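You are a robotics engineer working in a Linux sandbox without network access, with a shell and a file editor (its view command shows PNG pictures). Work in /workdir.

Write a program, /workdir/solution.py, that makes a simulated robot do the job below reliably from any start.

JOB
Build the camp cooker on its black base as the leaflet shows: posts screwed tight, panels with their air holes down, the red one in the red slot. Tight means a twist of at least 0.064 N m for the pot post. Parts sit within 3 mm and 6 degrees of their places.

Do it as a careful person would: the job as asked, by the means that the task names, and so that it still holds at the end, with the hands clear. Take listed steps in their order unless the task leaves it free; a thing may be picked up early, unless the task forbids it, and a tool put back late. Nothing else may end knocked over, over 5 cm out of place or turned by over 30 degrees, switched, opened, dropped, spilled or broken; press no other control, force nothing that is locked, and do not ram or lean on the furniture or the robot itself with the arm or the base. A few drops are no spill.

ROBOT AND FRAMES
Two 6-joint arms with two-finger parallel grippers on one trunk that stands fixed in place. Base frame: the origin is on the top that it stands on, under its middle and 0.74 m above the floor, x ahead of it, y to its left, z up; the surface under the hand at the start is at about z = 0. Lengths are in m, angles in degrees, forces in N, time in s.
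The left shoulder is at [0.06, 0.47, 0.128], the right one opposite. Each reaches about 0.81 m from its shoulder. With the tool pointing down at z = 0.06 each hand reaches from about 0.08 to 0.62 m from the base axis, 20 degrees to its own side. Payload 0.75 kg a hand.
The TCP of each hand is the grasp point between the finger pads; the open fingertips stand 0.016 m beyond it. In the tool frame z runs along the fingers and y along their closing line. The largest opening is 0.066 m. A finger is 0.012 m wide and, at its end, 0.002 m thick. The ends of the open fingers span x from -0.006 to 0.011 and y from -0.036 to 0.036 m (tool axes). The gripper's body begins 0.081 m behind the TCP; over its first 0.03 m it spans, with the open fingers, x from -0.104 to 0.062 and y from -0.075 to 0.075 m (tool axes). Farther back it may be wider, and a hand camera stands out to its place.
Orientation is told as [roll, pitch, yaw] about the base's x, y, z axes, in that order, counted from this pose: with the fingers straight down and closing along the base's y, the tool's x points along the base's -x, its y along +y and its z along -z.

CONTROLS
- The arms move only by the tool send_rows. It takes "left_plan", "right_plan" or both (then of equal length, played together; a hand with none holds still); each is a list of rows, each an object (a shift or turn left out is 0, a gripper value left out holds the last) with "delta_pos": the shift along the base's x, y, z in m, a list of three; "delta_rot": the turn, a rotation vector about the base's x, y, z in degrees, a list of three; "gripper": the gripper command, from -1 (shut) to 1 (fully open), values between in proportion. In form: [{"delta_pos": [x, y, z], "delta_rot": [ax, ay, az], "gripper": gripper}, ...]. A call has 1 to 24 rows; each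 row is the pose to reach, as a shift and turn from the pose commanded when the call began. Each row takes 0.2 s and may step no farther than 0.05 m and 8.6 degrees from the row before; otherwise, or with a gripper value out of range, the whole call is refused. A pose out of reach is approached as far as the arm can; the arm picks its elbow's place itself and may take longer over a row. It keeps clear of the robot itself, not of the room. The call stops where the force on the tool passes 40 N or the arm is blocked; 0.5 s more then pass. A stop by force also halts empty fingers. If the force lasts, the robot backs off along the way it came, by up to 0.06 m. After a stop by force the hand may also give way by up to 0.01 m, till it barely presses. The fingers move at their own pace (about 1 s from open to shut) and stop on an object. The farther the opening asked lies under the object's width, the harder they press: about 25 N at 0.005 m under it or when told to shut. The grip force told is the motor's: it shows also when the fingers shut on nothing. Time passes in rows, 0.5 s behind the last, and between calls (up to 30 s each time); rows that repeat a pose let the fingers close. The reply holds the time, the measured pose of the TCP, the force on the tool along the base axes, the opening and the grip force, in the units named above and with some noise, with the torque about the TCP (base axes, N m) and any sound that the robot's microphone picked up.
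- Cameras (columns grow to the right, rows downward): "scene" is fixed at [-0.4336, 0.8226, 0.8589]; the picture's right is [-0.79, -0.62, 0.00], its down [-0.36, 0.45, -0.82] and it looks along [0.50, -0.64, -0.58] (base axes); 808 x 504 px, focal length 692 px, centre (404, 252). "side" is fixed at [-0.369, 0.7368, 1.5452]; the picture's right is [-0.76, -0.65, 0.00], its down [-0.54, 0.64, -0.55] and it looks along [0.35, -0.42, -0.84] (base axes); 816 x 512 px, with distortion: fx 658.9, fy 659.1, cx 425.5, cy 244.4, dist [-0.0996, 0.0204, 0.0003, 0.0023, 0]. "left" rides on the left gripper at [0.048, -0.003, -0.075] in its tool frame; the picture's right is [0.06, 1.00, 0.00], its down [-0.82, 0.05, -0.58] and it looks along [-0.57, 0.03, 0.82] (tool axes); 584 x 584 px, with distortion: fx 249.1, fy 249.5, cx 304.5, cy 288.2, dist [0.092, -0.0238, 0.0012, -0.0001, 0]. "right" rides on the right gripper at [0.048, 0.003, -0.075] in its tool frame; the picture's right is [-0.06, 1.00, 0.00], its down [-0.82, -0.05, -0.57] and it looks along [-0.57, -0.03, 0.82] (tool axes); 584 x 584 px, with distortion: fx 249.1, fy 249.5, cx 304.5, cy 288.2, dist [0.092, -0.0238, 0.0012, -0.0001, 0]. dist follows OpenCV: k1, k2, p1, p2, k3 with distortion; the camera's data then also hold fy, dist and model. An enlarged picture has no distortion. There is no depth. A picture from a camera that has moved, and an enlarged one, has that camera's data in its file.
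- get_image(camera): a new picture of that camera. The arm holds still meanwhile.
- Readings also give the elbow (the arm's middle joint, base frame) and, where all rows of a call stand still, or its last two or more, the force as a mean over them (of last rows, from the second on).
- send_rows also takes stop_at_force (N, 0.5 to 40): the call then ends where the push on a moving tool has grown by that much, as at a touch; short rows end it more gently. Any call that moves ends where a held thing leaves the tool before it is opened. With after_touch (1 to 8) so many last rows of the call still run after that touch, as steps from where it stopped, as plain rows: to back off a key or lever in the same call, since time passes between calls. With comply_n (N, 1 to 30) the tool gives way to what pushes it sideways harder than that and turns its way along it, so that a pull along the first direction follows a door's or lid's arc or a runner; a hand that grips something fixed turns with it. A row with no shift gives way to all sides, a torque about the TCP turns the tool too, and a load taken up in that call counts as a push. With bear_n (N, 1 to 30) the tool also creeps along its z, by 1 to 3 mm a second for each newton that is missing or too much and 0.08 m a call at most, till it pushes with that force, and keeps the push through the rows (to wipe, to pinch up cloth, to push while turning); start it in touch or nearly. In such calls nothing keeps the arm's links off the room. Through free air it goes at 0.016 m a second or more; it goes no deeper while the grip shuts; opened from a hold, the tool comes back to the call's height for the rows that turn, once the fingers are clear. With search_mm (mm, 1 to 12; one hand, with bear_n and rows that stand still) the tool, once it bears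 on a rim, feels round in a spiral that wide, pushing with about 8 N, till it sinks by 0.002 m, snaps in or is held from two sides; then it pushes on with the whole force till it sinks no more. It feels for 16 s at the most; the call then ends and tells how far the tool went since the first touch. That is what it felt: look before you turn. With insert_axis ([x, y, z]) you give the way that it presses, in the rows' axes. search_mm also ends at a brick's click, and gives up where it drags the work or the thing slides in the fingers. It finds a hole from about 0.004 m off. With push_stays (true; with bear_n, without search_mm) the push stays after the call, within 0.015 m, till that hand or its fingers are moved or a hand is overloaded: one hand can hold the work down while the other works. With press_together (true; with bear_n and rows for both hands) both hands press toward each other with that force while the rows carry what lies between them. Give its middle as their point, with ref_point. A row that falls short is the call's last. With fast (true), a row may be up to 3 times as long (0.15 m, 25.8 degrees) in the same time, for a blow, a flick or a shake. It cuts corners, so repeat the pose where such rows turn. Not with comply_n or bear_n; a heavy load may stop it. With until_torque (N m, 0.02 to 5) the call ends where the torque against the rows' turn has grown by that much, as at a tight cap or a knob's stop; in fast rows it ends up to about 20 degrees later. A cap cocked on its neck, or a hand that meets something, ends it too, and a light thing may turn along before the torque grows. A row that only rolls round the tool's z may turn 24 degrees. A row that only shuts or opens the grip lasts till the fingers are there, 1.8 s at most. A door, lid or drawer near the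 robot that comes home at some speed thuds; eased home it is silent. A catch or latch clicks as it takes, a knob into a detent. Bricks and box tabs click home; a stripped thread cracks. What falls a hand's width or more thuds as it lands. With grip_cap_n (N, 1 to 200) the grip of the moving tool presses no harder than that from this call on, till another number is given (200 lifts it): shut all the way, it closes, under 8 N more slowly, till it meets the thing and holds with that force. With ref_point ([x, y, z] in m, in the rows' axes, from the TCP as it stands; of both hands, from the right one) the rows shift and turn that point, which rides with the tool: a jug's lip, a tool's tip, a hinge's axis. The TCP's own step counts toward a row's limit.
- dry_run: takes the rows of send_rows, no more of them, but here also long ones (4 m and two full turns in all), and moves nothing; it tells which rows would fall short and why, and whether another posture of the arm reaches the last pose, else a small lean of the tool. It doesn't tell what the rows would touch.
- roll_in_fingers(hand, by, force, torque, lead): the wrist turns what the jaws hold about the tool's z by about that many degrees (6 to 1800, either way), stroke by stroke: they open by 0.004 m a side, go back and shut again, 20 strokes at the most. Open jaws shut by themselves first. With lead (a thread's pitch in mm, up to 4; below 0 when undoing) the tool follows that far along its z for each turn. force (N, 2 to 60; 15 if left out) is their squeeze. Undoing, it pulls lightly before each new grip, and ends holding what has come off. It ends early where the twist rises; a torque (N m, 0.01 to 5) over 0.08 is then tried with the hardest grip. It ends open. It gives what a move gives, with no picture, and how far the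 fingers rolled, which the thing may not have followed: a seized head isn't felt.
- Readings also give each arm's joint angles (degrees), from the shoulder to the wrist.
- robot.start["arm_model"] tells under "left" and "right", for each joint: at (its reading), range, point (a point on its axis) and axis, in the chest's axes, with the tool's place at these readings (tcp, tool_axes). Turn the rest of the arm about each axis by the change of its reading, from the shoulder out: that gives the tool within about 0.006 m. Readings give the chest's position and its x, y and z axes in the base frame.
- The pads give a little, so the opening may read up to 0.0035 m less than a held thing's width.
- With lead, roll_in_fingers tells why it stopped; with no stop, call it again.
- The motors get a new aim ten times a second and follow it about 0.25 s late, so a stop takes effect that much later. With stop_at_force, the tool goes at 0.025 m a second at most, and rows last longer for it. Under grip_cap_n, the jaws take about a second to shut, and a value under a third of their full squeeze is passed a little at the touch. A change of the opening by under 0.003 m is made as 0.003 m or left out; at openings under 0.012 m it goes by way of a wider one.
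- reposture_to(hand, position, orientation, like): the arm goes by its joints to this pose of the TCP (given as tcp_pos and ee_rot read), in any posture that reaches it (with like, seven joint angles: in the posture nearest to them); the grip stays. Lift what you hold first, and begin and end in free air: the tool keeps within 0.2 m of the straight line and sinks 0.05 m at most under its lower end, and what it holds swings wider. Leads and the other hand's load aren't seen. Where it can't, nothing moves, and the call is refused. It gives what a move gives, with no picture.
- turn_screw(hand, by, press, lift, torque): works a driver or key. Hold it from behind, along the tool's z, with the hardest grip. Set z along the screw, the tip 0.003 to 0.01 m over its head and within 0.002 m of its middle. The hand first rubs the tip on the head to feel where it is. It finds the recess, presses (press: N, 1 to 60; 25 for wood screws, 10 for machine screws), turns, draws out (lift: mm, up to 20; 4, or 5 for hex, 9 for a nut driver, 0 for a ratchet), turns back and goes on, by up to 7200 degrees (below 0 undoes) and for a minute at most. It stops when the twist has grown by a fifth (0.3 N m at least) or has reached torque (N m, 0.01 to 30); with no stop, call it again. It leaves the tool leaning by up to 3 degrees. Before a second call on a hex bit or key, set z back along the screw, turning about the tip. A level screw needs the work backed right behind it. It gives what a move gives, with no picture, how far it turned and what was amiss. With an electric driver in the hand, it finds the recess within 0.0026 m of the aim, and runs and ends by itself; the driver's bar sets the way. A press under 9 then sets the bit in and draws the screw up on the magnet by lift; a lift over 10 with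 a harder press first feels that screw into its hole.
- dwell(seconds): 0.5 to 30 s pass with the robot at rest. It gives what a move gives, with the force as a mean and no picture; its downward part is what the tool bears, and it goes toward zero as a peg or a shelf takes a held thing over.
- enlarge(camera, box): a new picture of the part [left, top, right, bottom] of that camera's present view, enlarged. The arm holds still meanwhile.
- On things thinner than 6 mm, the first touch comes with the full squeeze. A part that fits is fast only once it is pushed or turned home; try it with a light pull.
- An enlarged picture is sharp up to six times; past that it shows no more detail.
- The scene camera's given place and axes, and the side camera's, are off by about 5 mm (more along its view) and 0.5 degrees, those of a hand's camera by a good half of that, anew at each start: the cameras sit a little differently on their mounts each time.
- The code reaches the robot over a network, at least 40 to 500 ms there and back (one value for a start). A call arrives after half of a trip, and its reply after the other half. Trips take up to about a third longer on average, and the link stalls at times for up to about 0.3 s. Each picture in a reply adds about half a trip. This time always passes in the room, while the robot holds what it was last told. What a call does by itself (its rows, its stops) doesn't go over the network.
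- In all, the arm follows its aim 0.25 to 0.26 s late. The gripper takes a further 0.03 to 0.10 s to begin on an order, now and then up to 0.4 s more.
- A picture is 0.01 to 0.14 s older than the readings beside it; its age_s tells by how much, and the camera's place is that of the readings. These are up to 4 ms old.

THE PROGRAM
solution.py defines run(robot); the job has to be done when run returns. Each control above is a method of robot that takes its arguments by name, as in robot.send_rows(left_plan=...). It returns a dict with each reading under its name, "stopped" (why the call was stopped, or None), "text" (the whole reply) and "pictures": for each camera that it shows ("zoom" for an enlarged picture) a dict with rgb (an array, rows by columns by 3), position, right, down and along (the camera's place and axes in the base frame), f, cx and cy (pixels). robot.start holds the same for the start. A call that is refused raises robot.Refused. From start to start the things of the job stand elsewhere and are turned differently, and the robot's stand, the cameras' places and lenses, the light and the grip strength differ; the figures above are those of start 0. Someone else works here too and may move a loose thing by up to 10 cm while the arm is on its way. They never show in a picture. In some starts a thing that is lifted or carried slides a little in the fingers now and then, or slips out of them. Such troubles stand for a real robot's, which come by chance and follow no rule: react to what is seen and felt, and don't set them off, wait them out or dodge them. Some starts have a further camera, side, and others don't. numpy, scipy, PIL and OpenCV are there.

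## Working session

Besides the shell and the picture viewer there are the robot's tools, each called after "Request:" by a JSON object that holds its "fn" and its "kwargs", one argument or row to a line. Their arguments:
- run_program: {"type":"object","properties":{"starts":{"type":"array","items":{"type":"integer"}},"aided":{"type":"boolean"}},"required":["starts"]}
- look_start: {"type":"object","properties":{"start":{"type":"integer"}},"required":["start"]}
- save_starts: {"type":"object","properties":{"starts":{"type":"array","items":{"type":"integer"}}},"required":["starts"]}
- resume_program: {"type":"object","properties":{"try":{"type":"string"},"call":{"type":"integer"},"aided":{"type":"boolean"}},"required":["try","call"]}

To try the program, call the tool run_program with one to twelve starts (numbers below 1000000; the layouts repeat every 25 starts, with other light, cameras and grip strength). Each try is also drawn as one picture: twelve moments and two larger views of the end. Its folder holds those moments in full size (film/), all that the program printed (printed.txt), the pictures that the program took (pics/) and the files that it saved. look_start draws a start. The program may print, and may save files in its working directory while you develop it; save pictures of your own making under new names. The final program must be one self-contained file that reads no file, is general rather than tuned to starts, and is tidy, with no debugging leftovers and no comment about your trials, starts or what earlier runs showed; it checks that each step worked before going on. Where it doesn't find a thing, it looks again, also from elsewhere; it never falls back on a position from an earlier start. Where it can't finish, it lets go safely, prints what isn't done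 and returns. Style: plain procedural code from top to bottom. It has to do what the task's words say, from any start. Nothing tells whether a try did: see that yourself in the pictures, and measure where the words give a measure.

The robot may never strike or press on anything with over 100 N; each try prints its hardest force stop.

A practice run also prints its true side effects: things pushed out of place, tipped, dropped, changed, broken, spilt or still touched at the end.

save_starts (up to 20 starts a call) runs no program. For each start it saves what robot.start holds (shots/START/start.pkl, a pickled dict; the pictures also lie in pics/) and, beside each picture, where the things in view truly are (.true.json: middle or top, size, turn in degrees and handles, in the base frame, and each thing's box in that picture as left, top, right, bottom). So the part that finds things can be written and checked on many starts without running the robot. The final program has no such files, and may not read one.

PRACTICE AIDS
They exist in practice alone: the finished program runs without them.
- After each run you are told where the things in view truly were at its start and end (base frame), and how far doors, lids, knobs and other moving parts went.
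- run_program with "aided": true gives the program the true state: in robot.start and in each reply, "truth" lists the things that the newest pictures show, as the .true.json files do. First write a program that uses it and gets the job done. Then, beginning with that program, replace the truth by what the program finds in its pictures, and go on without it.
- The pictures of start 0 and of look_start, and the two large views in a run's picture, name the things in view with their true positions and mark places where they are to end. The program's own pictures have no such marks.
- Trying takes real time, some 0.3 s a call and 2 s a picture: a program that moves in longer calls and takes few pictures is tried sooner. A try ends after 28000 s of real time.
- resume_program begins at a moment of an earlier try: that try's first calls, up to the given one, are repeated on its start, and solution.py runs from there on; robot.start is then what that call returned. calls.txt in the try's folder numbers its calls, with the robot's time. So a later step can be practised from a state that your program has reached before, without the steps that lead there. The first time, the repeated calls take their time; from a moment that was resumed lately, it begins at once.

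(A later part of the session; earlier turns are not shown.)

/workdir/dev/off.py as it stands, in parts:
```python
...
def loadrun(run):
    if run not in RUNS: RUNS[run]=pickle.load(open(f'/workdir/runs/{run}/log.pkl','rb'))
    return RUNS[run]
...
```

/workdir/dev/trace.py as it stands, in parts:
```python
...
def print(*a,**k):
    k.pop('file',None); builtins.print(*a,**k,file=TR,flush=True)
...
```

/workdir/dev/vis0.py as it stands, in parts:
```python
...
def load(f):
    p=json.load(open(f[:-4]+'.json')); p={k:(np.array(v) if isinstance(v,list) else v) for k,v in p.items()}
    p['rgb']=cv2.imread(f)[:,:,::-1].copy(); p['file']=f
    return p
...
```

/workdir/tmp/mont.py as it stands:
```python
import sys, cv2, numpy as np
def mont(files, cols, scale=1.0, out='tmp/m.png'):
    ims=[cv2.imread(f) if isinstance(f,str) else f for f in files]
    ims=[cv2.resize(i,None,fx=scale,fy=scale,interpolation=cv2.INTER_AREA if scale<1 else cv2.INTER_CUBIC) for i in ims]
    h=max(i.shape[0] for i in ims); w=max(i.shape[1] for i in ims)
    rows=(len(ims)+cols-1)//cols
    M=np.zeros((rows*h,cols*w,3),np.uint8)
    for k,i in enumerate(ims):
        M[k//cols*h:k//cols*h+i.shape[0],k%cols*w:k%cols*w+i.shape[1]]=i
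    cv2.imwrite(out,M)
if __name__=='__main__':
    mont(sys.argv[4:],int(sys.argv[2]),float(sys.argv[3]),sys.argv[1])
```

Request:
{"fn": "run_program", "kwargs": {
  "starts": [126,127,129,132,133,135,136,137],
  "aided": true
}}

```text
start 126: the program ran to its end; ended at 1448 s after 746 calls; force stops 0; side effects: none; picture: runs/033_start126/film.png
truly, at the start (base frame, m): priming pan middle [0.143, -0.043, 0.008], turned 12.0 degrees; red can stove middle [0.443, -0.225, 0.032], turned -54.0 degrees; copper filler cover middle [0.34, -0.22, 0.018], turned -90.0 degrees; pot ring middle [0.217, -0.352, 0.02], turned -160.0 degrees; blue brew pot middle [0.41, -0.36, 0.044], turned -90.0 degrees; blue brew lid middle [0.254, 0.338, 0.024], turned -74.0 degrees; low windscreen panel middle [0.4, 0.1, 0.032], turned 0.0 degrees; tall windscreen panel middle [0.4, 0.147, 0.052], turned 0.0 degrees; tall windscreen panel middle [0.4, 0.192, 0.052], turned 0.0 degrees; tall windscreen panel middle [0.4, 0.237, 0.052], turned 0.0 degrees; tall windscreen panel middle [0.4, 0.282, 0.052], turned 0.0 degrees; tall windscreen panel middle [0.4, 0.327, 0.052], turned 0.0 degrees; pot post middle [0.265, 0.095, 0.051], turned -90.0 degrees; pot post middle [0.265, 0.15, 0.051], turned -90.0 degrees; pot post middle [0.265, 0.205, 0.051], turned -90.0 degrees; cooker base middle [0.335, -0.055, 0.02], turned -90.0 degrees
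truly, at the end (base frame, m): priming pan middle [0.335, -0.054, 0.027], turned -30.0 degrees; red can stove middle [0.336, -0.053, 0.044], turned -84.0 degrees; copper filler cover middle [0.337, -0.054, 0.07], turned -45.0 degrees; pot ring middle [0.334, -0.056, 0.1], turned -90.0 degrees; blue brew pot middle [0.337, -0.07, 0.128], turned -90.0 degrees; blue brew lid middle [0.337, -0.057, 0.171], turned -103.0 degrees; low windscreen panel middle [0.257, -0.055, 0.042], turned 91.0 degrees; tall windscreen panel middle [0.374, -0.123, 0.062], turned -149.0 degrees; tall windscreen panel middle [0.296, -0.123, 0.062], turned -30.0 degrees; tall windscreen panel middle [0.413, -0.056, 0.062], turned -89.0 degrees; tall windscreen panel middle [0.374, 0.012, 0.062], turned -29.0 degrees; tall windscreen panel middle [0.295, 0.012, 0.062], turned -149.0 degrees; pot post middle [0.311, -0.096, 0.061], turned -124.0 degrees; pot post middle [0.382, -0.055, 0.061], turned -76.0 degrees; pot post middle [0.311, -0.014, 0.061], turned -121.0 degrees; cooker base middle [0.335, -0.055, 0.02], turned -90.0 degrees
missing []
finished c746 t1448

start 127: the program ran to its end; ended at 1598 s after 863 calls; force stops 1, the hardest at 52 N; side effects: none; picture: runs/033_start127/film.png
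truly, at the start (base frame, m): priming pan middle [0.164, -0.205, 0.013], turned 167.0 degrees; red can stove middle [0.416, -0.244, 0.032], turned -176.0 degrees; copper filler cover middle [0.346, -0.207, 0.018], turned -73.0 degrees; pot ring middle [0.241, -0.333, 0.02], turned -178.0 degrees; blue brew pot middle [0.41, -0.359, 0.044], turned -90.0 degrees; blue brew lid middle [0.175, 0.337, 0.022], turned 166.0 degrees; low windscreen panel middle [0.4, 0.1, 0.032], turned 0.0 degrees; tall windscreen panel middle [0.4, 0.148, 0.052], turned 0.0 degrees; tall windscreen panel middle [0.4, 0.193, 0.052], turned 0.0 degrees; tall windscreen panel middle [0.4, 0.238, 0.052], turned 0.0 degrees; tall windscreen panel middle [0.4, 0.283, 0.052], turned 0.0 degrees; tall windscreen panel middle [0.4, 0.328, 0.052], turned 0.0 degrees; pot post middle [0.265, 0.095, 0.051], turned -90.0 degrees; pot post middle [0.265, 0.15, 0.051], turned -90.0 degrees; pot post middle [0.265, 0.205, 0.051], turned -90.0 degrees; cooker base middle [0.335, -0.055, 0.02], turned -90.0 degrees
truly, at the end (base frame, m): priming pan middle [0.335, -0.055, 0.027], turned -110.0 degrees; red can stove middle [0.333, -0.054, 0.044], turned 139.0 degrees; copper filler cover middle [0.334, -0.055, 0.07], turned 109.0 degrees; pot ring middle [0.335, -0.055, 0.1], turned 150.0 degrees; blue brew pot middle [0.335, -0.069, 0.128], turned -85.0 degrees; blue brew lid middle [0.176, 0.323, 0.022], turned 168.0 degrees; low windscreen panel middle [0.257, -0.056, 0.042], turned -89.0 degrees; tall windscreen panel middle [0.374, -0.123, 0.062], turned -149.0 degrees; tall windscreen panel middle [0.296, -0.124, 0.062], turned -29.0 degrees; tall windscreen panel middle [0.412, -0.055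, 0.062], turned -89.0 degrees; tall windscreen panel middle [0.373, 0.012, 0.062], turned -29.0 degrees; tall windscreen panel middle [0.295, 0.011, 0.062], turned -149.0 degrees; pot post middle [0.311, -0.097, 0.061], turned -126.0 degrees; pot post middle [0.381, -0.055, 0.061], turned 78.0 degrees; pot post middle [0.311, -0.015, 0.061], turned 57.0 degrees; green camp t-shirt middle [0.596, -0.485, 0.035], its own corners (two of the hem, then the upper outer ends) [[0.677, -0.489, 0.002], [0.601, -0.508, 0.001], [0.58, -0.386, 0.001], [0.657, -0.558, 0.003]], the middle of its top edge [0.504, -0.432, 0.002], 17% lying open
missing []
 RECOVER lid c751 t1364 Trouble('the fingers did not get round the lid') open 35.9
 look_for lid c753 t1368 [171.5 339.0 6.1]
   found [171.9 339.0 7.1] tilt 13
 RECOVER lid c770 t1400 Trouble('the fingers did not get round the lid') open 35.9
 look_for lid c772 t1403 [171.8 338.8 5.9]
   found [171.8 339.0 6.5] tilt 13
 RECOVER lid c789 t1444 Trouble('the fingers did not get round the lid') open 35.9
 look_for lid c791 t1448 [171.5 338.9 5.8]
   found [171.7 339.0 6.1] tilt 11
 RECOVER lid c809 t1489 Trouble('the fingers did not get round the lid') open 35.9
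 look_for lid c811 t1493 [169.5 334.9 5.4]
   found [175.2 324.9 7.7] tilt 14
 RECOVER lid c827 t1524 Trouble('the fingers did not get round the lid') open 35.9
 look_for lid c829 t1528 [175.0 324.9 6.6]
   found [175.0 325.1 7.7] tilt 14
 RECOVER lid c849 t1566 Trouble('the fingers did not get round the lid') open 35.9
 look_for lid c851 t1570 [174.9 324.8 6.6]
   found [175.0 325.0 6.9] tilt 13
 RECOVER lid c862 t1595 Trouble('the left hand cannot reach [0.16 0.3  0.18]') open 35.9
STOPPED at 18 lid c863 t1597 Trouble('the left hand cannot reach [0.16 0.3  0.18]')

start 129: the program ran to its end; ended at 2009 s after 1338 calls; force stops 0; side effects: none; picture: runs/033_start129/film.png
truly, at the start (base frame, m): priming pan middle [0.192, -0.039, 0.017], turned -103.0 degrees; red can stove middle [0.43, -0.17, 0.032], turned -90.0 degrees; copper filler cover middle [0.351, -0.196, 0.018], turned 154.0 degrees; pot ring middle [0.215, -0.344, 0.02], turned 143.0 degrees; blue brew pot middle [0.41, -0.31, 0.044], turned -90.0 degrees; blue brew lid middle [0.227, 0.338, 0.024], turned -76.0 degrees; low windscreen panel middle [0.4, 0.15, 0.032], turned 0.0 degrees; tall windscreen panel middle [0.4, 0.197, 0.052], turned 0.0 degrees; tall windscreen panel middle [0.4, 0.242, 0.052], turned 0.0 degrees; tall windscreen panel middle [0.4, 0.287, 0.052], turned 0.0 degrees; tall windscreen panel middle [0.4, 0.332, 0.052], turned 0.0 degrees; tall windscreen panel middle [0.4, 0.377, 0.052], turned 0.0 degrees; pot post middle [0.265, 0.145, 0.051], turned -90.0 degrees; pot post middle [0.265, 0.2, 0.051], turned -90.0 degrees; pot post middle [0.265, 0.255, 0.051], turned -90.0 degrees; cooker base middle [0.335, -0.005, 0.02], turned -90.0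 degrees
truly, at the end (base frame, m): priming pan middle [0.334, -0.007, 0.027], turned -99.0 degrees; red can stove middle [0.336, -0.005, 0.044], turned -32.0 degrees; copper filler cover middle [0.335, -0.005, 0.07], turned -100.0 degrees; pot ring middle [0.334, -0.007, 0.1], turned 150.0 degrees; blue brew pot middle [0.335, -0.021, 0.128], turned -90.0 degrees; blue brew lid middle [0.335, -0.007, 0.171], turned -102.0 degrees; low windscreen panel middle [0.256, -0.008, 0.042], turned -90.0 degrees; tall windscreen panel middle [0.373, -0.075, 0.062], turned -149.0 degrees; tall windscreen panel middle [0.295, -0.075, 0.062], turned -29.0 degrees; tall windscreen panel middle [0.413, -0.008, 0.062], turned -90.0 degrees; tall windscreen panel middle [0.374, 0.06, 0.062], turned -29.0 degrees; tall windscreen panel middle [0.295, 0.06, 0.062], turned -149.0 degrees; pot post middle [0.311, -0.048, 0.061], turned -88.0 degrees; pot post middle [0.382, -0.008, 0.061], turned -88.0 degrees; green camp t-shirt middle [0.596, -0.435, 0.035], its own corners (two of the hem, then the upper outer ends) [[0.677, -0.44, 0.002], [0.601, -0.458, 0.001], [0.58, -0.336, 0.001], [0.657, -0.508, 0.003]], the middle of its top edge [0.504, -0.383, 0.002], 17% lying open; checked dish towel middle [0.636, 0.452, 0.024], its own corners [[0.645, 0.32, 0.001], [0.587, 0.419, 0.001], [0.707, 0.568, 0.001], [0.689, 0.411, 0.014]], 19% lying open
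missing []
 RECOVER red panel c869 t1317 Trouble('the fingers did not get round the red panel') open 17.7
 RECOVER lid c1184 t1695 Lost('the lid is not where it was') open 35.7
 look_for lid c1186 t1699 [208.0 346.9 5.8]
   found [208.5 345.4 8.1] tilt 3
 RECOVER lid c1208 t1736 Trouble('the lid does not show in the fingers') open 16.1
 look_for lid c1216 t1755 [208.8 345.2 8.0]
   found [208.4 345.7 7.6] tilt 2
 RECOVER lid c1235 t1789 Trouble('the lid does not show in the fingers') open 15.9
 look_for lid c1243 t1807 [208.2 345.3 8.3]
   found [208.0 345.7 7.9] tilt 3
 RECOVER lid c1253 t1827 Lost('the lid is not where it was') open 35.9
 look_for lid c1255 t1831 [208.0 345.7 7.9]
   found [289.7 337.7 8.8] tilt 2
 RECOVER lid c1265 t1850 Lost('the lid is not where it was') open 35.9
 look_for lid c1267 t1854 [289.7 337.7 8.8]
   found [289.8 337.3 8.1] tilt 3
 RECOVER lid c1277 t1874 Lost('the lid is not where it was') open 35.9
 look_for lid c1279 t1878 [289.8 337.3 8.1]
   found [290.0 337.4 8.4] tilt 2
finished c1338 t2009

start 132: the program ran to its end; ended at 1338 s after 799 calls; force stops 0; side effects: none; picture: runs/033_start132/film.png
truly, at the start (base frame, m): priming pan middle [0.173, -0.008, 0.015], turned 4.0 degrees; red can stove middle [0.43, -0.22, 0.032], turned -90.0 degrees; copper filler cover middle [0.347, -0.234, 0.018], turned 78.0 degrees; pot ring middle [0.26, -0.35, 0.02], turned -90.0 degrees; blue brew pot middle [0.41, -0.36, 0.044], turned -90.0 degrees; blue brew lid middle [0.181, 0.258, 0.023], turned 63.0 degrees; low windscreen panel middle [0.4, 0.1, 0.032], turned 0.0 degrees; tall windscreen panel middle [0.4, 0.147, 0.052], turned 0.0 degrees; tall windscreen panel middle [0.4, 0.192, 0.052],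 turned 0.0 degrees; tall windscreen panel middle [0.4, 0.237, 0.052], turned 0.0 degrees; tall windscreen panel middle [0.4, 0.282, 0.052], turned 0.0 degrees; tall windscreen panel middle [0.4, 0.327, 0.052], turned 0.0 degrees; pot post middle [0.265, 0.095, 0.051], turned -90.0 degrees; pot post middle [0.265, 0.15, 0.051], turned -90.0 degrees; pot post middle [0.265, 0.205, 0.051], turned -90.0 degrees; cooker base middle [0.335, -0.055, 0.02], turned -90.0 degrees
truly, at the end (base frame, m): priming pan middle [0.335, -0.055, 0.027], turned -46.0 degrees; red can stove middle [0.336, -0.054, 0.044], turned 121.0 degrees; copper filler cover middle [0.335, -0.054, 0.07], turned 3.0 degrees; pot ring middle [0.335, -0.056, 0.1], turned -90.0 degrees; blue brew pot middle [0.336, -0.071, 0.128], turned -85.0 degrees; blue brew lid middle [0.335, -0.056, 0.171], turned 79.0 degrees; low windscreen panel middle [0.257, -0.057, 0.042], turned -89.0 degrees; tall windscreen panel middle [0.374, -0.123, 0.062], turned -149.0 degrees; tall windscreen panel middle [0.295, -0.124, 0.062], turned -29.0 degrees; tall windscreen panel middle [0.413, -0.056, 0.062], turned -89.0 degrees; tall windscreen panel middle [0.373, 0.012, 0.062], turned -29.0 degrees; tall windscreen panel middle [0.296, 0.012, 0.062], turned -149.0 degrees; pot post middle [0.311, -0.097, 0.061], turned -126.0 degrees; pot post middle [0.381, -0.056, 0.061], turned -74.0 degrees; pot post middle [0.311, -0.015, 0.061], turned -104.0 degrees; green camp t-shirt middle [0.596, -0.485, 0.035], its own corners (two of the hem, then the upper outer ends) [[0.677, -0.49, 0.002], [0.601, -0.508, 0.001], [0.58, -0.386, 0.001], [0.657, -0.558, 0.003]], the middle of its top edge [0.504, -0.433, 0.002], 17%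 lying open
missing []
finished c799 t1338

start 133: the program ran to its end; ended at 1318 s after 703 calls; force stops 0; side effects: none; picture: runs/033_start133/film.png
truly, at the start (base frame, m): priming pan middle [0.218, -0.218, 0.017], turned -55.0 degrees; red can stove middle [0.413, -0.244, 0.032], turned -3.0 degrees; copper filler cover middle [0.34, -0.22, 0.018], turned -90.0 degrees; pot ring middle [0.26, -0.35, 0.02], turned -90.0 degrees; blue brew pot middle [0.41, -0.36, 0.044], turned -90.0 degrees; blue brew lid middle [0.198, 0.372, 0.023], turned 8.0 degrees; low windscreen panel middle [0.4, 0.1, 0.032], turned 0.0 degrees; tall windscreen panel middle [0.4, 0.147, 0.052], turned 0.0 degrees; tall windscreen panel middle [0.4, 0.192, 0.052], turned 0.0 degrees; tall windscreen panel middle [0.4, 0.237, 0.052], turned 0.0 degrees; tall windscreen panel middle [0.4, 0.282, 0.052], turned 0.0 degrees; tall windscreen panel middle [0.4, 0.327, 0.052], turned 0.0 degrees; pot post middle [0.265, 0.095, 0.051], turned -90.0 degrees; pot post middle [0.265, 0.15, 0.051], turned -90.0 degrees; pot post middle [0.265, 0.205, 0.051], turned -90.0 degrees; cooker base middle [0.335, -0.055, 0.02], turned -90.0 degrees
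truly, at the end (base frame, m): priming pan middle [0.335, -0.055, 0.027], turned -72.0 degrees; red can stove middle [0.335, -0.056, 0.044], turned -47.0 degrees; copper filler cover middle [0.335, -0.056, 0.07], turned -45.0 degrees; pot ring middle [0.334, -0.056, 0.1], turned -90.0 degrees; blue brew pot middle [0.336, -0.072, 0.128], turned -90.0 degrees; blue brew lid middle [0.198, 0.374, 0.022], turned 7.0 degrees; low windscreen panel middle [0.257, -0.057, 0.042], turned -90.0 degrees; tall windscreen panel middle [0.375, -0.128, 0.061], turned -150.0 degrees; tall windscreen panel middle [0.295, -0.124, 0.062], turned -29.0 degrees; tall windscreen panel middle [0.412, -0.056, 0.062], turned -90.0 degrees; tall windscreen panel middle [0.373, 0.011, 0.062], turned -30.0 degrees; tall windscreen panel middle [0.295, 0.011, 0.062], turned -149.0 degrees; pot post middle [0.311, -0.097, 0.061], turned -120.0 degrees; pot post middle [0.381, -0.057, 0.061], turned -76.0 degrees; pot post middle [0.311, -0.016, 0.061], turned -105.0 degrees; green camp t-shirt middle [0.596, -0.485, 0.035], its own corners (two of the hem, then the upper outer ends) [[0.677, -0.49, 0.002], [0.601, -0.508, 0.001], [0.58, -0.386, 0.001], [0.657, -0.558, 0.003]], the middle of its top edge [0.504, -0.433, 0.002], 17% lying open
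missing []
 RECOVER lid c670 t1246 Trouble('the fingers did not get round the lid') open 35.8
 look_for lid c672 t1249 [194.8 374.9 9.0]
   found [194.9 373.0 7.6] tilt 13
 RECOVER lid c689 t1285 Trouble('the fingers did not get round the lid') open 35.8
 look_for lid c691 t1289 [194.8 374.6 8.7]
   found [194.9 373.1 8.2] tilt 13
 RECOVER lid c702 t1315 Trouble('the left hand cannot reach [0.18 0.33 0.18]') open 35.8
STOPPED at 18 lid c703 t1317 Trouble('the left hand cannot reach [0.18 0.33 0.18]')

start 135: the program ran to its end; ended at 1400 s after 835 calls; force stops 0; side effects: none; picture: runs/033_start135/film.png
truly, at the start (base frame, m): priming pan middle [0.172, -0.196, 0.014], turned -136.0 degrees; red can stove middle [0.43, -0.22, 0.032], turned -90.0 degrees; copper filler cover middle [0.34, -0.22, 0.018], turned -90.0 degrees; pot ring middle [0.224, -0.354, 0.02], turned 93.0 degrees; blue brew pot middle [0.41, -0.359, 0.044], turned -90.0 degrees; blue brew lid middle [0.255, 0.371, 0.023], turned -121.0 degrees; low windscreen panel middle [0.4, 0.1, 0.032], turned 0.0 degrees; tall windscreen panel middle [0.4, 0.148, 0.052], turned 0.0 degrees; tall windscreen panel middle [0.4, 0.193, 0.052], turned 0.0 degrees; tall windscreen panel middle [0.4, 0.238, 0.052], turned 0.0 degrees; tall windscreen panel middle [0.4, 0.283, 0.052], turned 0.0 degrees; tall windscreen panel middle [0.4, 0.328, 0.052], turned 0.0 degrees; pot post middle [0.265, 0.095, 0.051], turned -90.0 degrees; pot post middle [0.265, 0.15, 0.051], turned -90.0 degrees; pot post middle [0.265, 0.205, 0.051], turned -90.0 degrees; cooker base middle [0.335, -0.055, 0.02], turned -90.0 degrees
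truly, at the end (base frame, m): priming pan middle [0.334, -0.056, 0.027], turned -128.0 degrees; red can stove middle [0.335, -0.055, 0.044], turned -1.0 degrees; copper filler cover middle [0.335, -0.055, 0.07], turned 14.0 degrees; pot ring middle [0.335, -0.056, 0.1], turned 149.0 degrees; blue brew pot middle [0.335, -0.072, 0.128], turned -91.0 degrees; blue brew lid middle [0.336, -0.057, 0.171], turned -165.0 degrees; low windscreen panel middle [0.256, -0.055, 0.042], turned -90.0 degrees; tall windscreen panel middle [0.372, -0.125, 0.062], turned -150.0 degrees; tall windscreen panel middle [0.294, -0.124, 0.062], turned -30.0 degrees; tall windscreen panel middle [0.412, -0.057, 0.062], turned -90.0 degrees; tall windscreen panel middle [0.374, 0.01, 0.062], turned -30.0 degrees; tall windscreen panel middle [0.295, 0.011, 0.062], turned -150.0 degrees; pot post middle [0.31, -0.097, 0.061], turned -123.0 degrees; pot post middle [0.381, -0.057, 0.061], turned -75.0 degrees; pot post middle [0.311, -0.015, 0.061], turned -137.0 degrees; cooker base middle [0.334, -0.056, 0.02], turned -91.0 degrees
missing []
finished c835 t1400

start 136: the program ran to its end; ended at 1571 s after 799 calls; force stops 0; side effects: none; picture: runs/033_start136/film.png
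truly, at the start (base frame, m): priming pan middle [0.178, -0.161, 0.016], turned -175.0 degrees; red can stove middle [0.43, -0.22, 0.032], turned -90.0 degrees; copper filler cover middle [0.34, -0.22, 0.018], turned -90.0 degrees; pot ring middle [0.199, -0.319, 0.02], turned -33.0 degrees; blue brew pot middle [0.41, -0.359, 0.044], turned -90.0 degrees; blue brew lid middle [0.246, 0.375, 0.022], turned 99.0 degrees; low windscreen panel middle [0.4, 0.1, 0.032], turned 0.0 degrees; tall windscreen panel middle [0.4, 0.148, 0.052], turned 0.0 degrees; tall windscreen panel middle [0.4, 0.193, 0.052], turned 0.0 degrees; tall windscreen panel middle [0.4, 0.238, 0.052], turned 0.0 degrees; tall windscreen panel middle [0.4, 0.283, 0.052], turned 0.0 degrees; tall windscreen panel middle [0.4, 0.328, 0.052], turned 0.0 degrees; pot post middle [0.265, 0.095, 0.051], turned -90.0 degrees; pot post middle [0.265, 0.15, 0.051], turned -90.0 degrees; pot post middle [0.265, 0.205, 0.051], turned -90.0 degrees; cooker base middle [0.335, -0.055, 0.02], turned -90.0 degrees
truly, at the end (base frame, m): priming pan middle [0.336, -0.055, 0.027], turned -157.0 degrees; red can stove middle [0.337, -0.054, 0.044], turned -121.0 degrees; copper filler cover middle [0.336, -0.056, 0.07], turned 14.0 degrees; pot ring middle [0.335, -0.057, 0.1], turned 30.0 degrees; blue brew pot middle [0.335, -0.071, 0.128], turned -90.0 degrees; blue brew lid middle [0.335, -0.057, 0.171], turned 53.0 degrees; low windscreen panel middle [0.257, -0.056, 0.042], turned -90.0 degrees; tall windscreen panel middle [0.373, -0.124, 0.062], turned -150.0 degrees; tall windscreen panel middle [0.296, -0.124, 0.062], turned -30.0 degrees; tall windscreen panel middle [0.413, -0.056, 0.062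], turned -90.0 degrees; tall windscreen panel middle [0.375, 0.011, 0.062], turned -30.0 degrees; tall windscreen panel middle [0.296, 0.011, 0.062], turned -150.0 degrees; pot post middle [0.311, -0.097, 0.061], turned -124.0 degrees; pot post middle [0.382, -0.056, 0.061], turned -77.0 degrees; pot post middle [0.312, -0.015, 0.061], turned -106.0 degrees; cooker base middle [0.335, -0.056, 0.02], turned -90.0 degrees
missing []
finished c799 t1571

start 137: the program ran to its end; ended at 1541 s after 790 calls; force stops 0; side effects: none; picture: runs/033_start137/film.png
truly, at the start (base frame, m): priming pan middle [0.176, -0.087, 0.015], turned 71.0 degrees; red can stove middle [0.43, -0.22, 0.032], turned -90.0 degrees; copper filler cover middle [0.353, -0.252, 0.018], turned -146.0 degrees; pot ring middle [0.209, -0.368, 0.02], turned -67.0 degrees; blue brew pot middle [0.41, -0.36, 0.044], turned -90.0 degrees; blue brew lid middle [0.258, 0.373, 0.023], turned 156.0 degrees; low windscreen panel middle [0.4, 0.1, 0.032], turned 0.0 degrees; tall windscreen panel middle [0.4, 0.147, 0.052], turned 0.0 degrees; tall windscreen panel middle [0.4, 0.192, 0.052], turned 0.0 degrees; tall windscreen panel middle [0.4, 0.237, 0.052], turned 0.0 degrees; tall windscreen panel middle [0.4, 0.282, 0.052], turned 0.0 degrees; tall windscreen panel middle [0.4, 0.327, 0.052], turned 0.0 degrees; pot post middle [0.265, 0.095, 0.051], turned -90.0 degrees; pot post middle [0.265, 0.15, 0.051], turned -90.0 degrees; pot post middle [0.265, 0.205, 0.051], turned -90.0 degrees; cooker base middle [0.335, -0.055, 0.02], turned -90.0 degrees
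truly, at the end (base frame, m): priming pan middle [0.334, -0.056, 0.027], turned 169.0 degrees; red can stove middle [0.334, -0.055, 0.044], turned -1.0 degrees; copper filler cover middle [0.334, -0.056, 0.07], turned -147.0 degrees; pot ring middle [0.336, -0.056, 0.1], turned -90.0 degrees; blue brew pot middle [0.336, -0.07, 0.128], turned -90.0 degrees; blue brew lid middle [0.335, -0.055, 0.171], turned 111.0 degrees; low windscreen panel middle [0.257, -0.057, 0.042], turned -89.0 degrees; tall windscreen panel middle [0.374, -0.124, 0.062], turned -149.0 degrees; tall windscreen panel middle [0.296, -0.124, 0.062], turned -29.0 degrees; tall windscreen panel middle [0.413, -0.056, 0.062], turned -89.0 degrees; tall windscreen panel middle [0.374, 0.011, 0.062], turned -29.0 degrees; tall windscreen panel middle [0.296, 0.011, 0.062], turned -149.0 degrees; pot post middle [0.311, -0.097, 0.061], turned -121.0 degrees; pot post middle [0.382, -0.056, 0.061], turned 72.0 degrees; pot post middle [0.311, -0.016, 0.061], turned -120.0 degrees; cooker base middle [0.335, -0.056, 0.02], turned -90.0 degrees
missing []
finished c790 t1541
```

View /workdir/runs/033_start126/film.png

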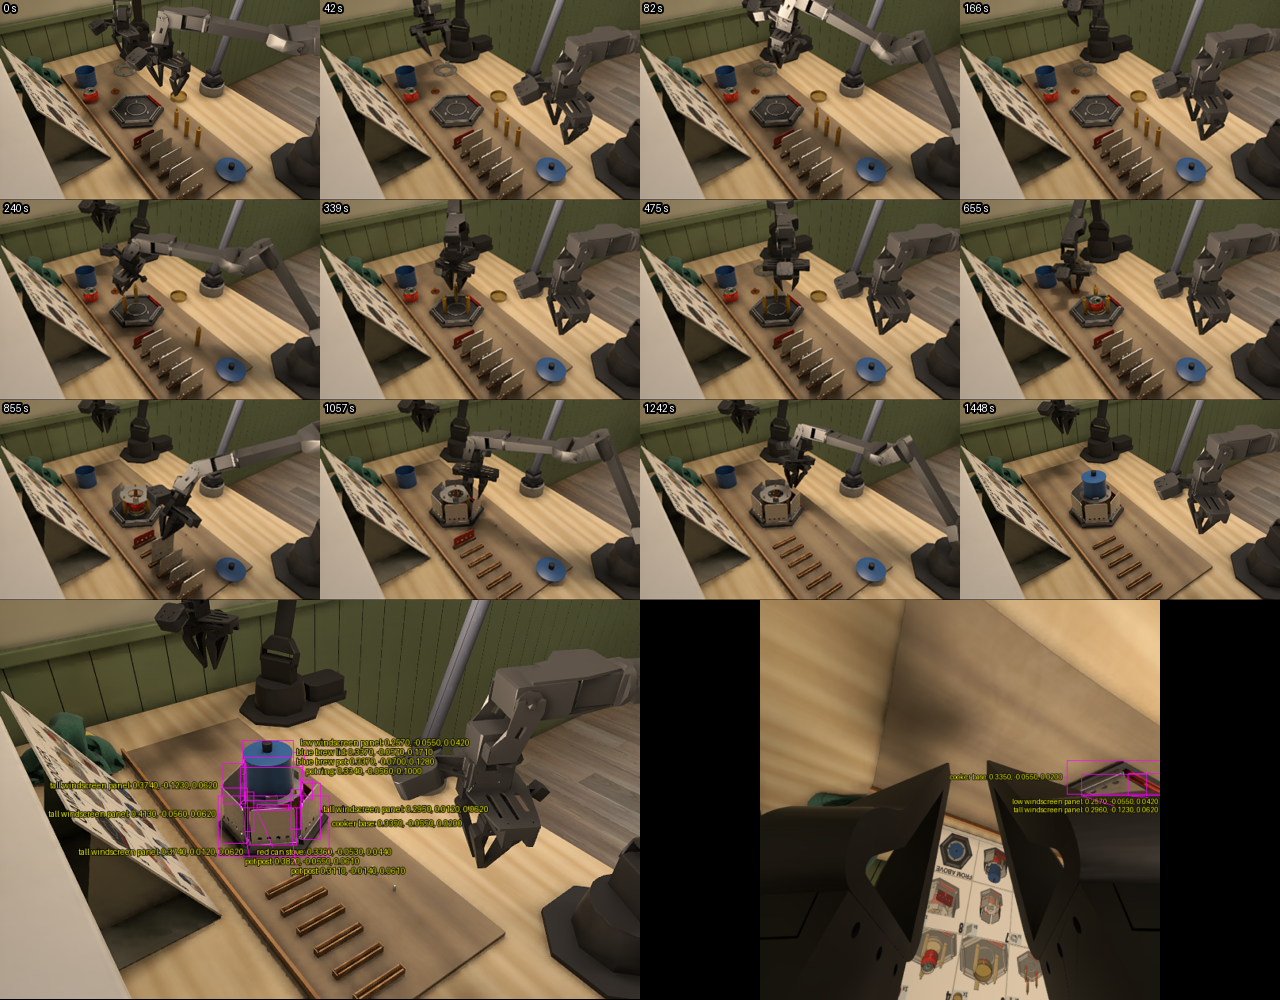

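```bash
cd /workdir && awk '/^== lid/,0' runs/033_start133/trace.txt | cut -c1-190 | head -50; echo; awk '/^== lid/,0' runs/033_start127/trace.txt | cut -c1-190 | head -20; grep -a -n 'stop\|\[[0-9]* send' runs/033_start127/trace.txt | grep -av torque | cut -c1-250 | head
```

```text
== lid c659 t1224
 take lid c659 t1224 left cost 4.4 at [194.2 371.3 5.7] grip [0.0 0.0 23.0] lean 25
   grip   c661 t1232 36 -> 35.8 0.0N
      fit336 c663 v[226] lid share 0.72 n 66 at [195.09 374.56   8.59] tilt 12.5 d [-0.02 -0.16 -0.51 -0.22 -0.18  0.04]
      fit337 c663 v[226] lid share 0.72 n 66 at [195.09 374.57   8.59] tilt 12.5 d [-0.02  0.04 -0.28 -0.18  0.13 -0.03]
      fit338 c663 v[226] lid share 0.56 n 52 at [195.07 374.87   8.97] tilt 12.2 d [ 0.08  0.03 -0.19 -0.31  0.19 -0.04]
      fit339 c665 v[227] lid share 0.77 n 72 at [194.84 374.89   9.02] tilt 12.5 d [ 0.27 -0.34 -0.57 -0.74 -0.43  0.1 ]
      fit340 c665 v[227] lid share 0.73 n 69 at [194.84 374.92   9.06] tilt 12.5 d [ 0.22 -0.41 -0.57 -1.06  0.02 -0.  ]
      fit341 c665 v[227] lid share 0.76 n 71 at [194.84 374.88   9.01] tilt 12.5 d [ 0.13 -0.27 -0.57 -0.57 -0.19  0.04]
   creep  c666 t1241 off [0.4 0.7 22.9 -0.1 -0.2 0.0] z 64.2 F [0.4 1.1 1.5]
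   settle c669 t1244 off [0.4 0.7 22.4 -0.1 -0.1 0.2] z 63.7 F [0.2 -0.1 0.5]
   creep  c670 t1246 off [-0.5 -5.0 1.4 -2.1 0.8 -0.9] z 72.6 F [-1.1 -0.3 -0.5]
the fingers did not get round the lid
 RECOVER lid c670 t1246 Trouble('the fingers did not get round the lid') open 35.8
   grip   c671 t1247 52 -> 51.9 0.0N
 look_for lid c672 t1249 [194.8 374.9 9.0]
   grip   c673 t1250 66 -> 65.8 0.1N
      fit342 c679 v[229, 230, 228] lid share 0.97 n 274 at [194.87 373.02   7.64] tilt 13.1 d [ 0.31 -0.28  1.39 -0.49 -1.81  0.41]
   examine lid False 0.62 [194.9 373.0 7.6]
      fit343 c679 v[229, 230, 228] lid share 0.97 n 276 at [194.88 373.01   7.82] tilt 13.2 d [-0.43 -0.47 -0.2  -1.22 -0.02 -0.01]
   examine lid False 0.62 [194.9 373.0 7.8]
      fit344 c679 v[229, 228, 230] lid share 0.24 n 59 at [123.41 491.47   1.04] tilt 12.0 d [-0.14 -0.78 -0.59 -0.57  0.4  -0.04]
   examine lid False 0.13 [123.4 491.5 1.0]
      fit345 c679 v[229, 230, 228] lid share 0.15 n 42 at [174.92 384.06  -2.92] tilt 10.1 d [1.11 1.57 0.35 1.15 2.47 0.48]
   examine lid False 0.11 [174.9 384.1 -2.9]
      fit346 c679 v[229, 230, 228] lid share 0.00 n 0 at [101.01 309.13  10.41] tilt 11.6 d [-1.25  1.26  0.57  0.08  0.33  0.05]
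   examine lid False 0.03 [101.0 309.1 10.4]
      fit347 c679 v[230, 228, 229] lid share 0.52 n 134 at [365.78 327.37   2.21] tilt 20.0 d [ 3.21 -1.82 -0.25 -0.91 -4.24  0.25]
   examine lid False 0.13 [365.8 327.4 2.2]
      fit348 c679 v[229, 230, 228] lid share 0.19 n 45 at [ 90.22 412.99   3.83] tilt 1.5 d [ 0.19 -0.72  1.27 -0.62  2.42  0.02]
   examine lid False 0.11 [90.2 413.0 3.8]
   found [194.9 373.0 7.6] tilt 13
 take lid c679 t1262 left cost 4.4 at [194.9 373.0 7.6] grip [0.0 0.0 23.0] lean 25
   grip   c680 t1266 36 -> 35.8 0.1N
      fit349 c683 v[231] lid share 0.72 n 58 at [194.41 374.45   8.84] tilt 12.0 d [ 0.07 -0.17 -0.01 -0.23  0.1  -0.02]
      fit350 c683 v[231] lid share 0.72 n 58 at [194.44 374.43   8.82] tilt 12.0 d [ 0.18 -0.32 -0.16  0.06  0.37 -0.08]
      fit351 c683 v[231] lid share 0.72 n 58 at [194.41 374.44   8.84] tilt 12.0 d [ 0.07 -0.23 -0.16 -0.09  0.14 -0.03]
      fit352 c685 v[232] lid share 0.69 n 55 at [194.67 374.31   8.61] tilt 11.8 d [ 0.2  -0.24 -0.11  0.17 -0.15  0.03]
      fit353 c685 v[232] lid share 0.68 n 54 at [194.67 374.31   8.6 ] tilt 11.8 d [ 0.34 -0.53 -0.28 -0.7   0.04 -0.  ]
      fit354 c685 v[232] lid share 0.69 n 55 at [194.67 374.31   8.6 ] tilt 11.8 d [ 0.24 -0.31 -0.2   0.2   0.24 -0.05]
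      fit355 c687 v[233] lid share 0.75 n 70 at [194.79 374.62   8.72] tilt 12.4 d [ 0.24 -0.32 -0.66 -0.45 -0.5   0.11]
      fit356 c687 v[233] lid share 0.75 n 70 at [194.79 374.61   8.73] tilt 12.4 d [ 0.16 -0.12 -0.27 -0.47 -0.39  0.08]
      fit357 c687 v[233] lid share 0.75 n 70 at [194.8  374.63   8.73] tilt 12.4 d [ 0.22 -0.44 -0.74 -0.57 -0.44  0.1 ]
   creep  c688 t1283 off [-10.3 6.0 36.1 1.1 0.6 -5.1] z 77.1 F [0.9 -0.2 0.0]
   settle c688 t1283 off [-10.3 6.0 36.1 1.1 0.6 -5.1] z 77.1 F [0.9 -0.2 0.0]
   creep  c689 t1285 off [5.6 7.6 9.3 1.5 -0.6 -0.8] z 80.4 F [2.0 0.8 -0.4]
the fingers did not get round the lid
 RECOVER lid c689 t1285 Trouble('the fingers did not get round the lid') open 35.8
   grip   c690 t1287 52 -> 51.9 0.2N
 look_for lid c691 t1289 [194.8 374.6 8.7]

== lid c742 t1345
 take lid c742 t1345 left cost 4.7 at [173.7 339.0 5.6] grip [0.0 0.0 23.0] lean 25
   grip   c744 t1352 36 -> 35.9 0.0N
      fit356 c746 v[252] lid share 0.67 n 60 at [171.5  338.99   6.11] tilt 11.7 d [-0.01 -0.39 -0.55 -0.82  0.18 -0.17]
      fit357 c746 v[252] lid share 0.67 n 60 at [171.5  338.99   6.11] tilt 11.7 d [-0.05 -0.38 -0.85 -0.57  0.72 -0.12]
      fit358 c746 v[252] lid share 0.66 n 59 at [171.5  338.99   6.1 ] tilt 11.7 d [-0.   -0.3  -0.65 -0.41  0.13 -0.08]
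   creep  c747 t1360 off [1.2 -0.5 27.2 0.2 0.5 -0.3] z 66.0 F [0.7 0.4 0.9]
   settle c750 t1362 off [0.9 -0.4 26.9 0.2 0.6 -0.3] z 65.7 F [0.0 0.4 -0.6]
   creep  c751 t1364 off [-11.3 1.4 -3.9 0.7 3.3 -1.3] z 64.9 F [1.3 0.3 -0.7]
the fingers did not get round the lid
 RECOVER lid c751 t1364 Trouble('the fingers did not get round the lid') open 35.9
   grip   c752 t1365 52 -> 51.9 0.1N
 look_for lid c753 t1368 [171.5 339.0 6.1]
   grip   c754 t1369 66 -> 65.9 0.2N
      fit359 c760 v[255, 254, 253] lid share 0.98 n 277 at [171.86 339.03   6.82] tilt 12.6 d [ 0.38 -0.25  1.26 -0.76 -1.58 -0.16]
   examine lid False 0.60 [171.9 339.0 6.8]
      fit360 c760 v[255, 254, 253] lid share 0.96 n 273 at [171.89 339.     7.09] tilt 12.7 d [ 0.22  0.2   0.08  0.54 -1.51  0.14]
   examine lid False 0.60 [171.9 339.0 7.1]
      fit361 c760 v[255, 254, 253] lid share 0.12 n 29 at [115.3  442.92  16.36] tilt 13.5 d [-0.26  1.14 -0.2   0.84  1.35  0.18]
   examine lid False 0.10 [115.3 442.9 16.4]
1250:   [808 send_rows] stopped in row 4 (left hand): the force on the tool passed its limit at 52 N (the readings are from after the stop); the commanded pose is now the measured one []
1355:    stops = [stop for stop, end in ((aloft(arm, here), here), (aloft(arm, goal), goal)) if stop[2, 3] > end[2, 3] + 0.003]
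```

```bash
cd /workdir && cat > tmp/q.py <<'E'
import sys; sys.path.insert(0,'/workdir/dev')
from off import *
run=sys.argv[1]; d=loadrun(run)
for e in d['log']:
    if int(sys.argv[2])<=e['n']<=int(sys.argv[3]):
        h=sys.argv[4]; r=e['r']; p=e['args'].get(h+'_plan')
        print(e['n'],e['name'],len(p) if p else '', np.round(np.array(p[-1].get('delta_pos',[0,0,0]))*1e3,1) if p else '',r['clock'],r[h+'_tcp_pos'],r[h+'_ee_rot'],r[h+'_joint angles'],r[h+'_elbow'],r['stopped'],[t for t in r['text'].split('\n') if t.split(':')[0] not in r and 'times;' not in t and t!='taken'])
E
python3 tmp/q.py 033_start133 659 670 left; python3 tmp/q.py 033_start133 680 689 left; python3 tmp/q.py 033_start127 744 751 left;  python3 tmp/q.py 033_start127 804 809 left; python3 -c "
import pickle;d=pickle.load(open('runs/033_start133/log.pkl','rb'));print(d['start']['arm_model']['left'])"
```

```text
680 send_rows 3 [0. 0. 0.] 1266.3 [0.2651, 0.3647, 0.2537] [4.8, 13.6, 5.4] [24.9, -15.0, 0.0, 102.4, 2.7, 106.8, 30.1] [0.0419, 0.479, 0.433] None []
681 send_rows 24 [ -52.3   -1.2 -125.9] 1272.1 [0.2113, 0.3646, 0.1308] [-6.9, -43.5, -44.4] [-6.1, -57.8, 0.0, 160.1, 43.7, 60.9, -69.7] [-0.161, 0.4459, 0.3378] None []
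682 send_rows 4 [-32.6   6.4 -68.9] 1273.4 [0.1908, 0.3674, 0.082] [-6.1, -41.0, -44.6] [-4.3, -60.2, 0.0, 169.0, 43.1, 55.1, -71.6] [-0.1698, 0.4531, 0.3291] None []
744 send_rows 3 [0. 0. 0.] 1352.2 [0.3041, 0.3606, 0.2198] [1.2, 0.3, -32.3] [25.0, -17.1, 0.0, 109.6, -1.2, 87.8, -7.3] [0.0312, 0.4831, 0.4318] None []
745 send_rows 24 [-133.   -22.2 -160.7] 1357.8 [0.1714, 0.3393, 0.0653] [13.1, -23.0, -98.7] [32.0, -46.5, 0.0, 162.9, 21.8, 44.0, -77.3] [-0.0901, 0.5639, 0.378] None []
804 send_rows 1 [-4.9 -0.4 -2. ] 1479.2 [0.15, 0.3328, 0.0722] [-1.6, -21.7, -88.7] [34.0, -41.6, 0.0, 158.2, 23.1, 54.2, -67.2] [-0.0682, 0.5569, 0.392] None []
{'at': [51.49, 14.27, 0.0, 72.57, 0.02, 94.44, 51.14], 'range': [[-175.0, 175.0], [-104.0, 70.0], [0.0, 0.0], [2.0, 178.0], [-175.0, 175.0], [-105.0, 126.0], [-175.0, 175.0]], 'point': [[0.06, 0.47, -0.048], [0.06, 0.47, 0.0], [0.06, 0.47, 0.0], [0.142, 0.367, 0.2761], [0.2663, 0.2107, 0.2871], [0.3285, 0.1326, 0.2926], [0.327, 0.1344, 0.1879]], 'axis': [[0.0, 0.0, -1.0], [0.7825, 0.6226, 0.0], [0.0, 0.0, 0.0], [0.7825, 0.6226, 0.0], [-0.6217, 0.7813, -0.0551], [0.7825, 0.6226, -0.0003], [0.0142, -0.0173, 0.9998]], 'slides': [False, False, False, False, False, False, False], 'tcp': [0.3257, 0.136, 0.0929], 'tool_axes': [[-0.9999, 0.0052, 0.0135], [0.0054, 0.9998, 0.0172], [-0.0134, 0.0173, -0.9998]]}Traceback (most recent call last):
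  File "/workdir/tmp/q.py", line 7, in <module>
    print(e['n'],e['name'],len(p) if p else '', np.round(np.array(p[-1].get('delta_pos',[0,0,0]))*1e3,1) if p else '',r['clock'],r[h+'_tcp_pos'],r[h+'_ee_rot'],r[h+'_joint angles'],r[h+'_elbow'],r['stopped'],[t for t in r['text'].split('\n') if t.split(':')[0] not in r and 'times;' not in t and t!='taken'])
                                                                                                                      ~^^^^^^^^^
KeyError: 'clock'
Traceback (most recent call last):
  File "/workdir/tmp/q.py", line 7, in <module>
    print(e['n'],e['name'],len(p) if p else '', np.round(np.array(p[-1].get('delta_pos',[0,0,0]))*1e3,1) if p else '',r['clock'],r[h+'_tcp_pos'],r[h+'_ee_rot'],r[h+'_joint angles'],r[h+'_elbow'],r['stopped'],[t for t in r['text'].split('\n') if t.split(':')[0] not in r and 'times;' not in t and t!='taken'])
                                                                                                                      ~^^^^^^^^^
KeyError: 'clock'
Traceback (most recent call last):
  File "/workdir/tmp/q.py", line 7, in <module>
    print(e['n'],e['name'],len(p) if p else '', np.round(np.array(p[-1].get('delta_pos',[0,0,0]))*1e3,1) if p else '',r['clock'],r[h+'_tcp_pos'],r[h+'_ee_rot'],r[h+'_joint angles'],r[h+'_elbow'],r['stopped'],[t for t in r['text'].split('\n') if t.split(':')[0] not in r and 'times;' not in t and t!='taken'])
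                                                                                                                      ~^^^^^^^^^
KeyError: 'clock'
Traceback (most recent call last):
  File "/workdir/tmp/q.py", line 7, in <module>
    print(e['n'],e['name'],len(p) if p else '', np.round(np.array(p[-1].get('delta_pos',[0,0,0]))*1e3,1) if p else '',r['clock'],r[h+'_tcp_pos'],r[h+'_ee_rot'],r[h+'_joint angles'],r[h+'_elbow'],r['stopped'],[t for t in r['text'].split('\n') if t.split(':')[0] not in r and 'times;' not in t and t!='taken'])
                                                                                                                      ~^^^^^^^^^
KeyError: 'clock'
```

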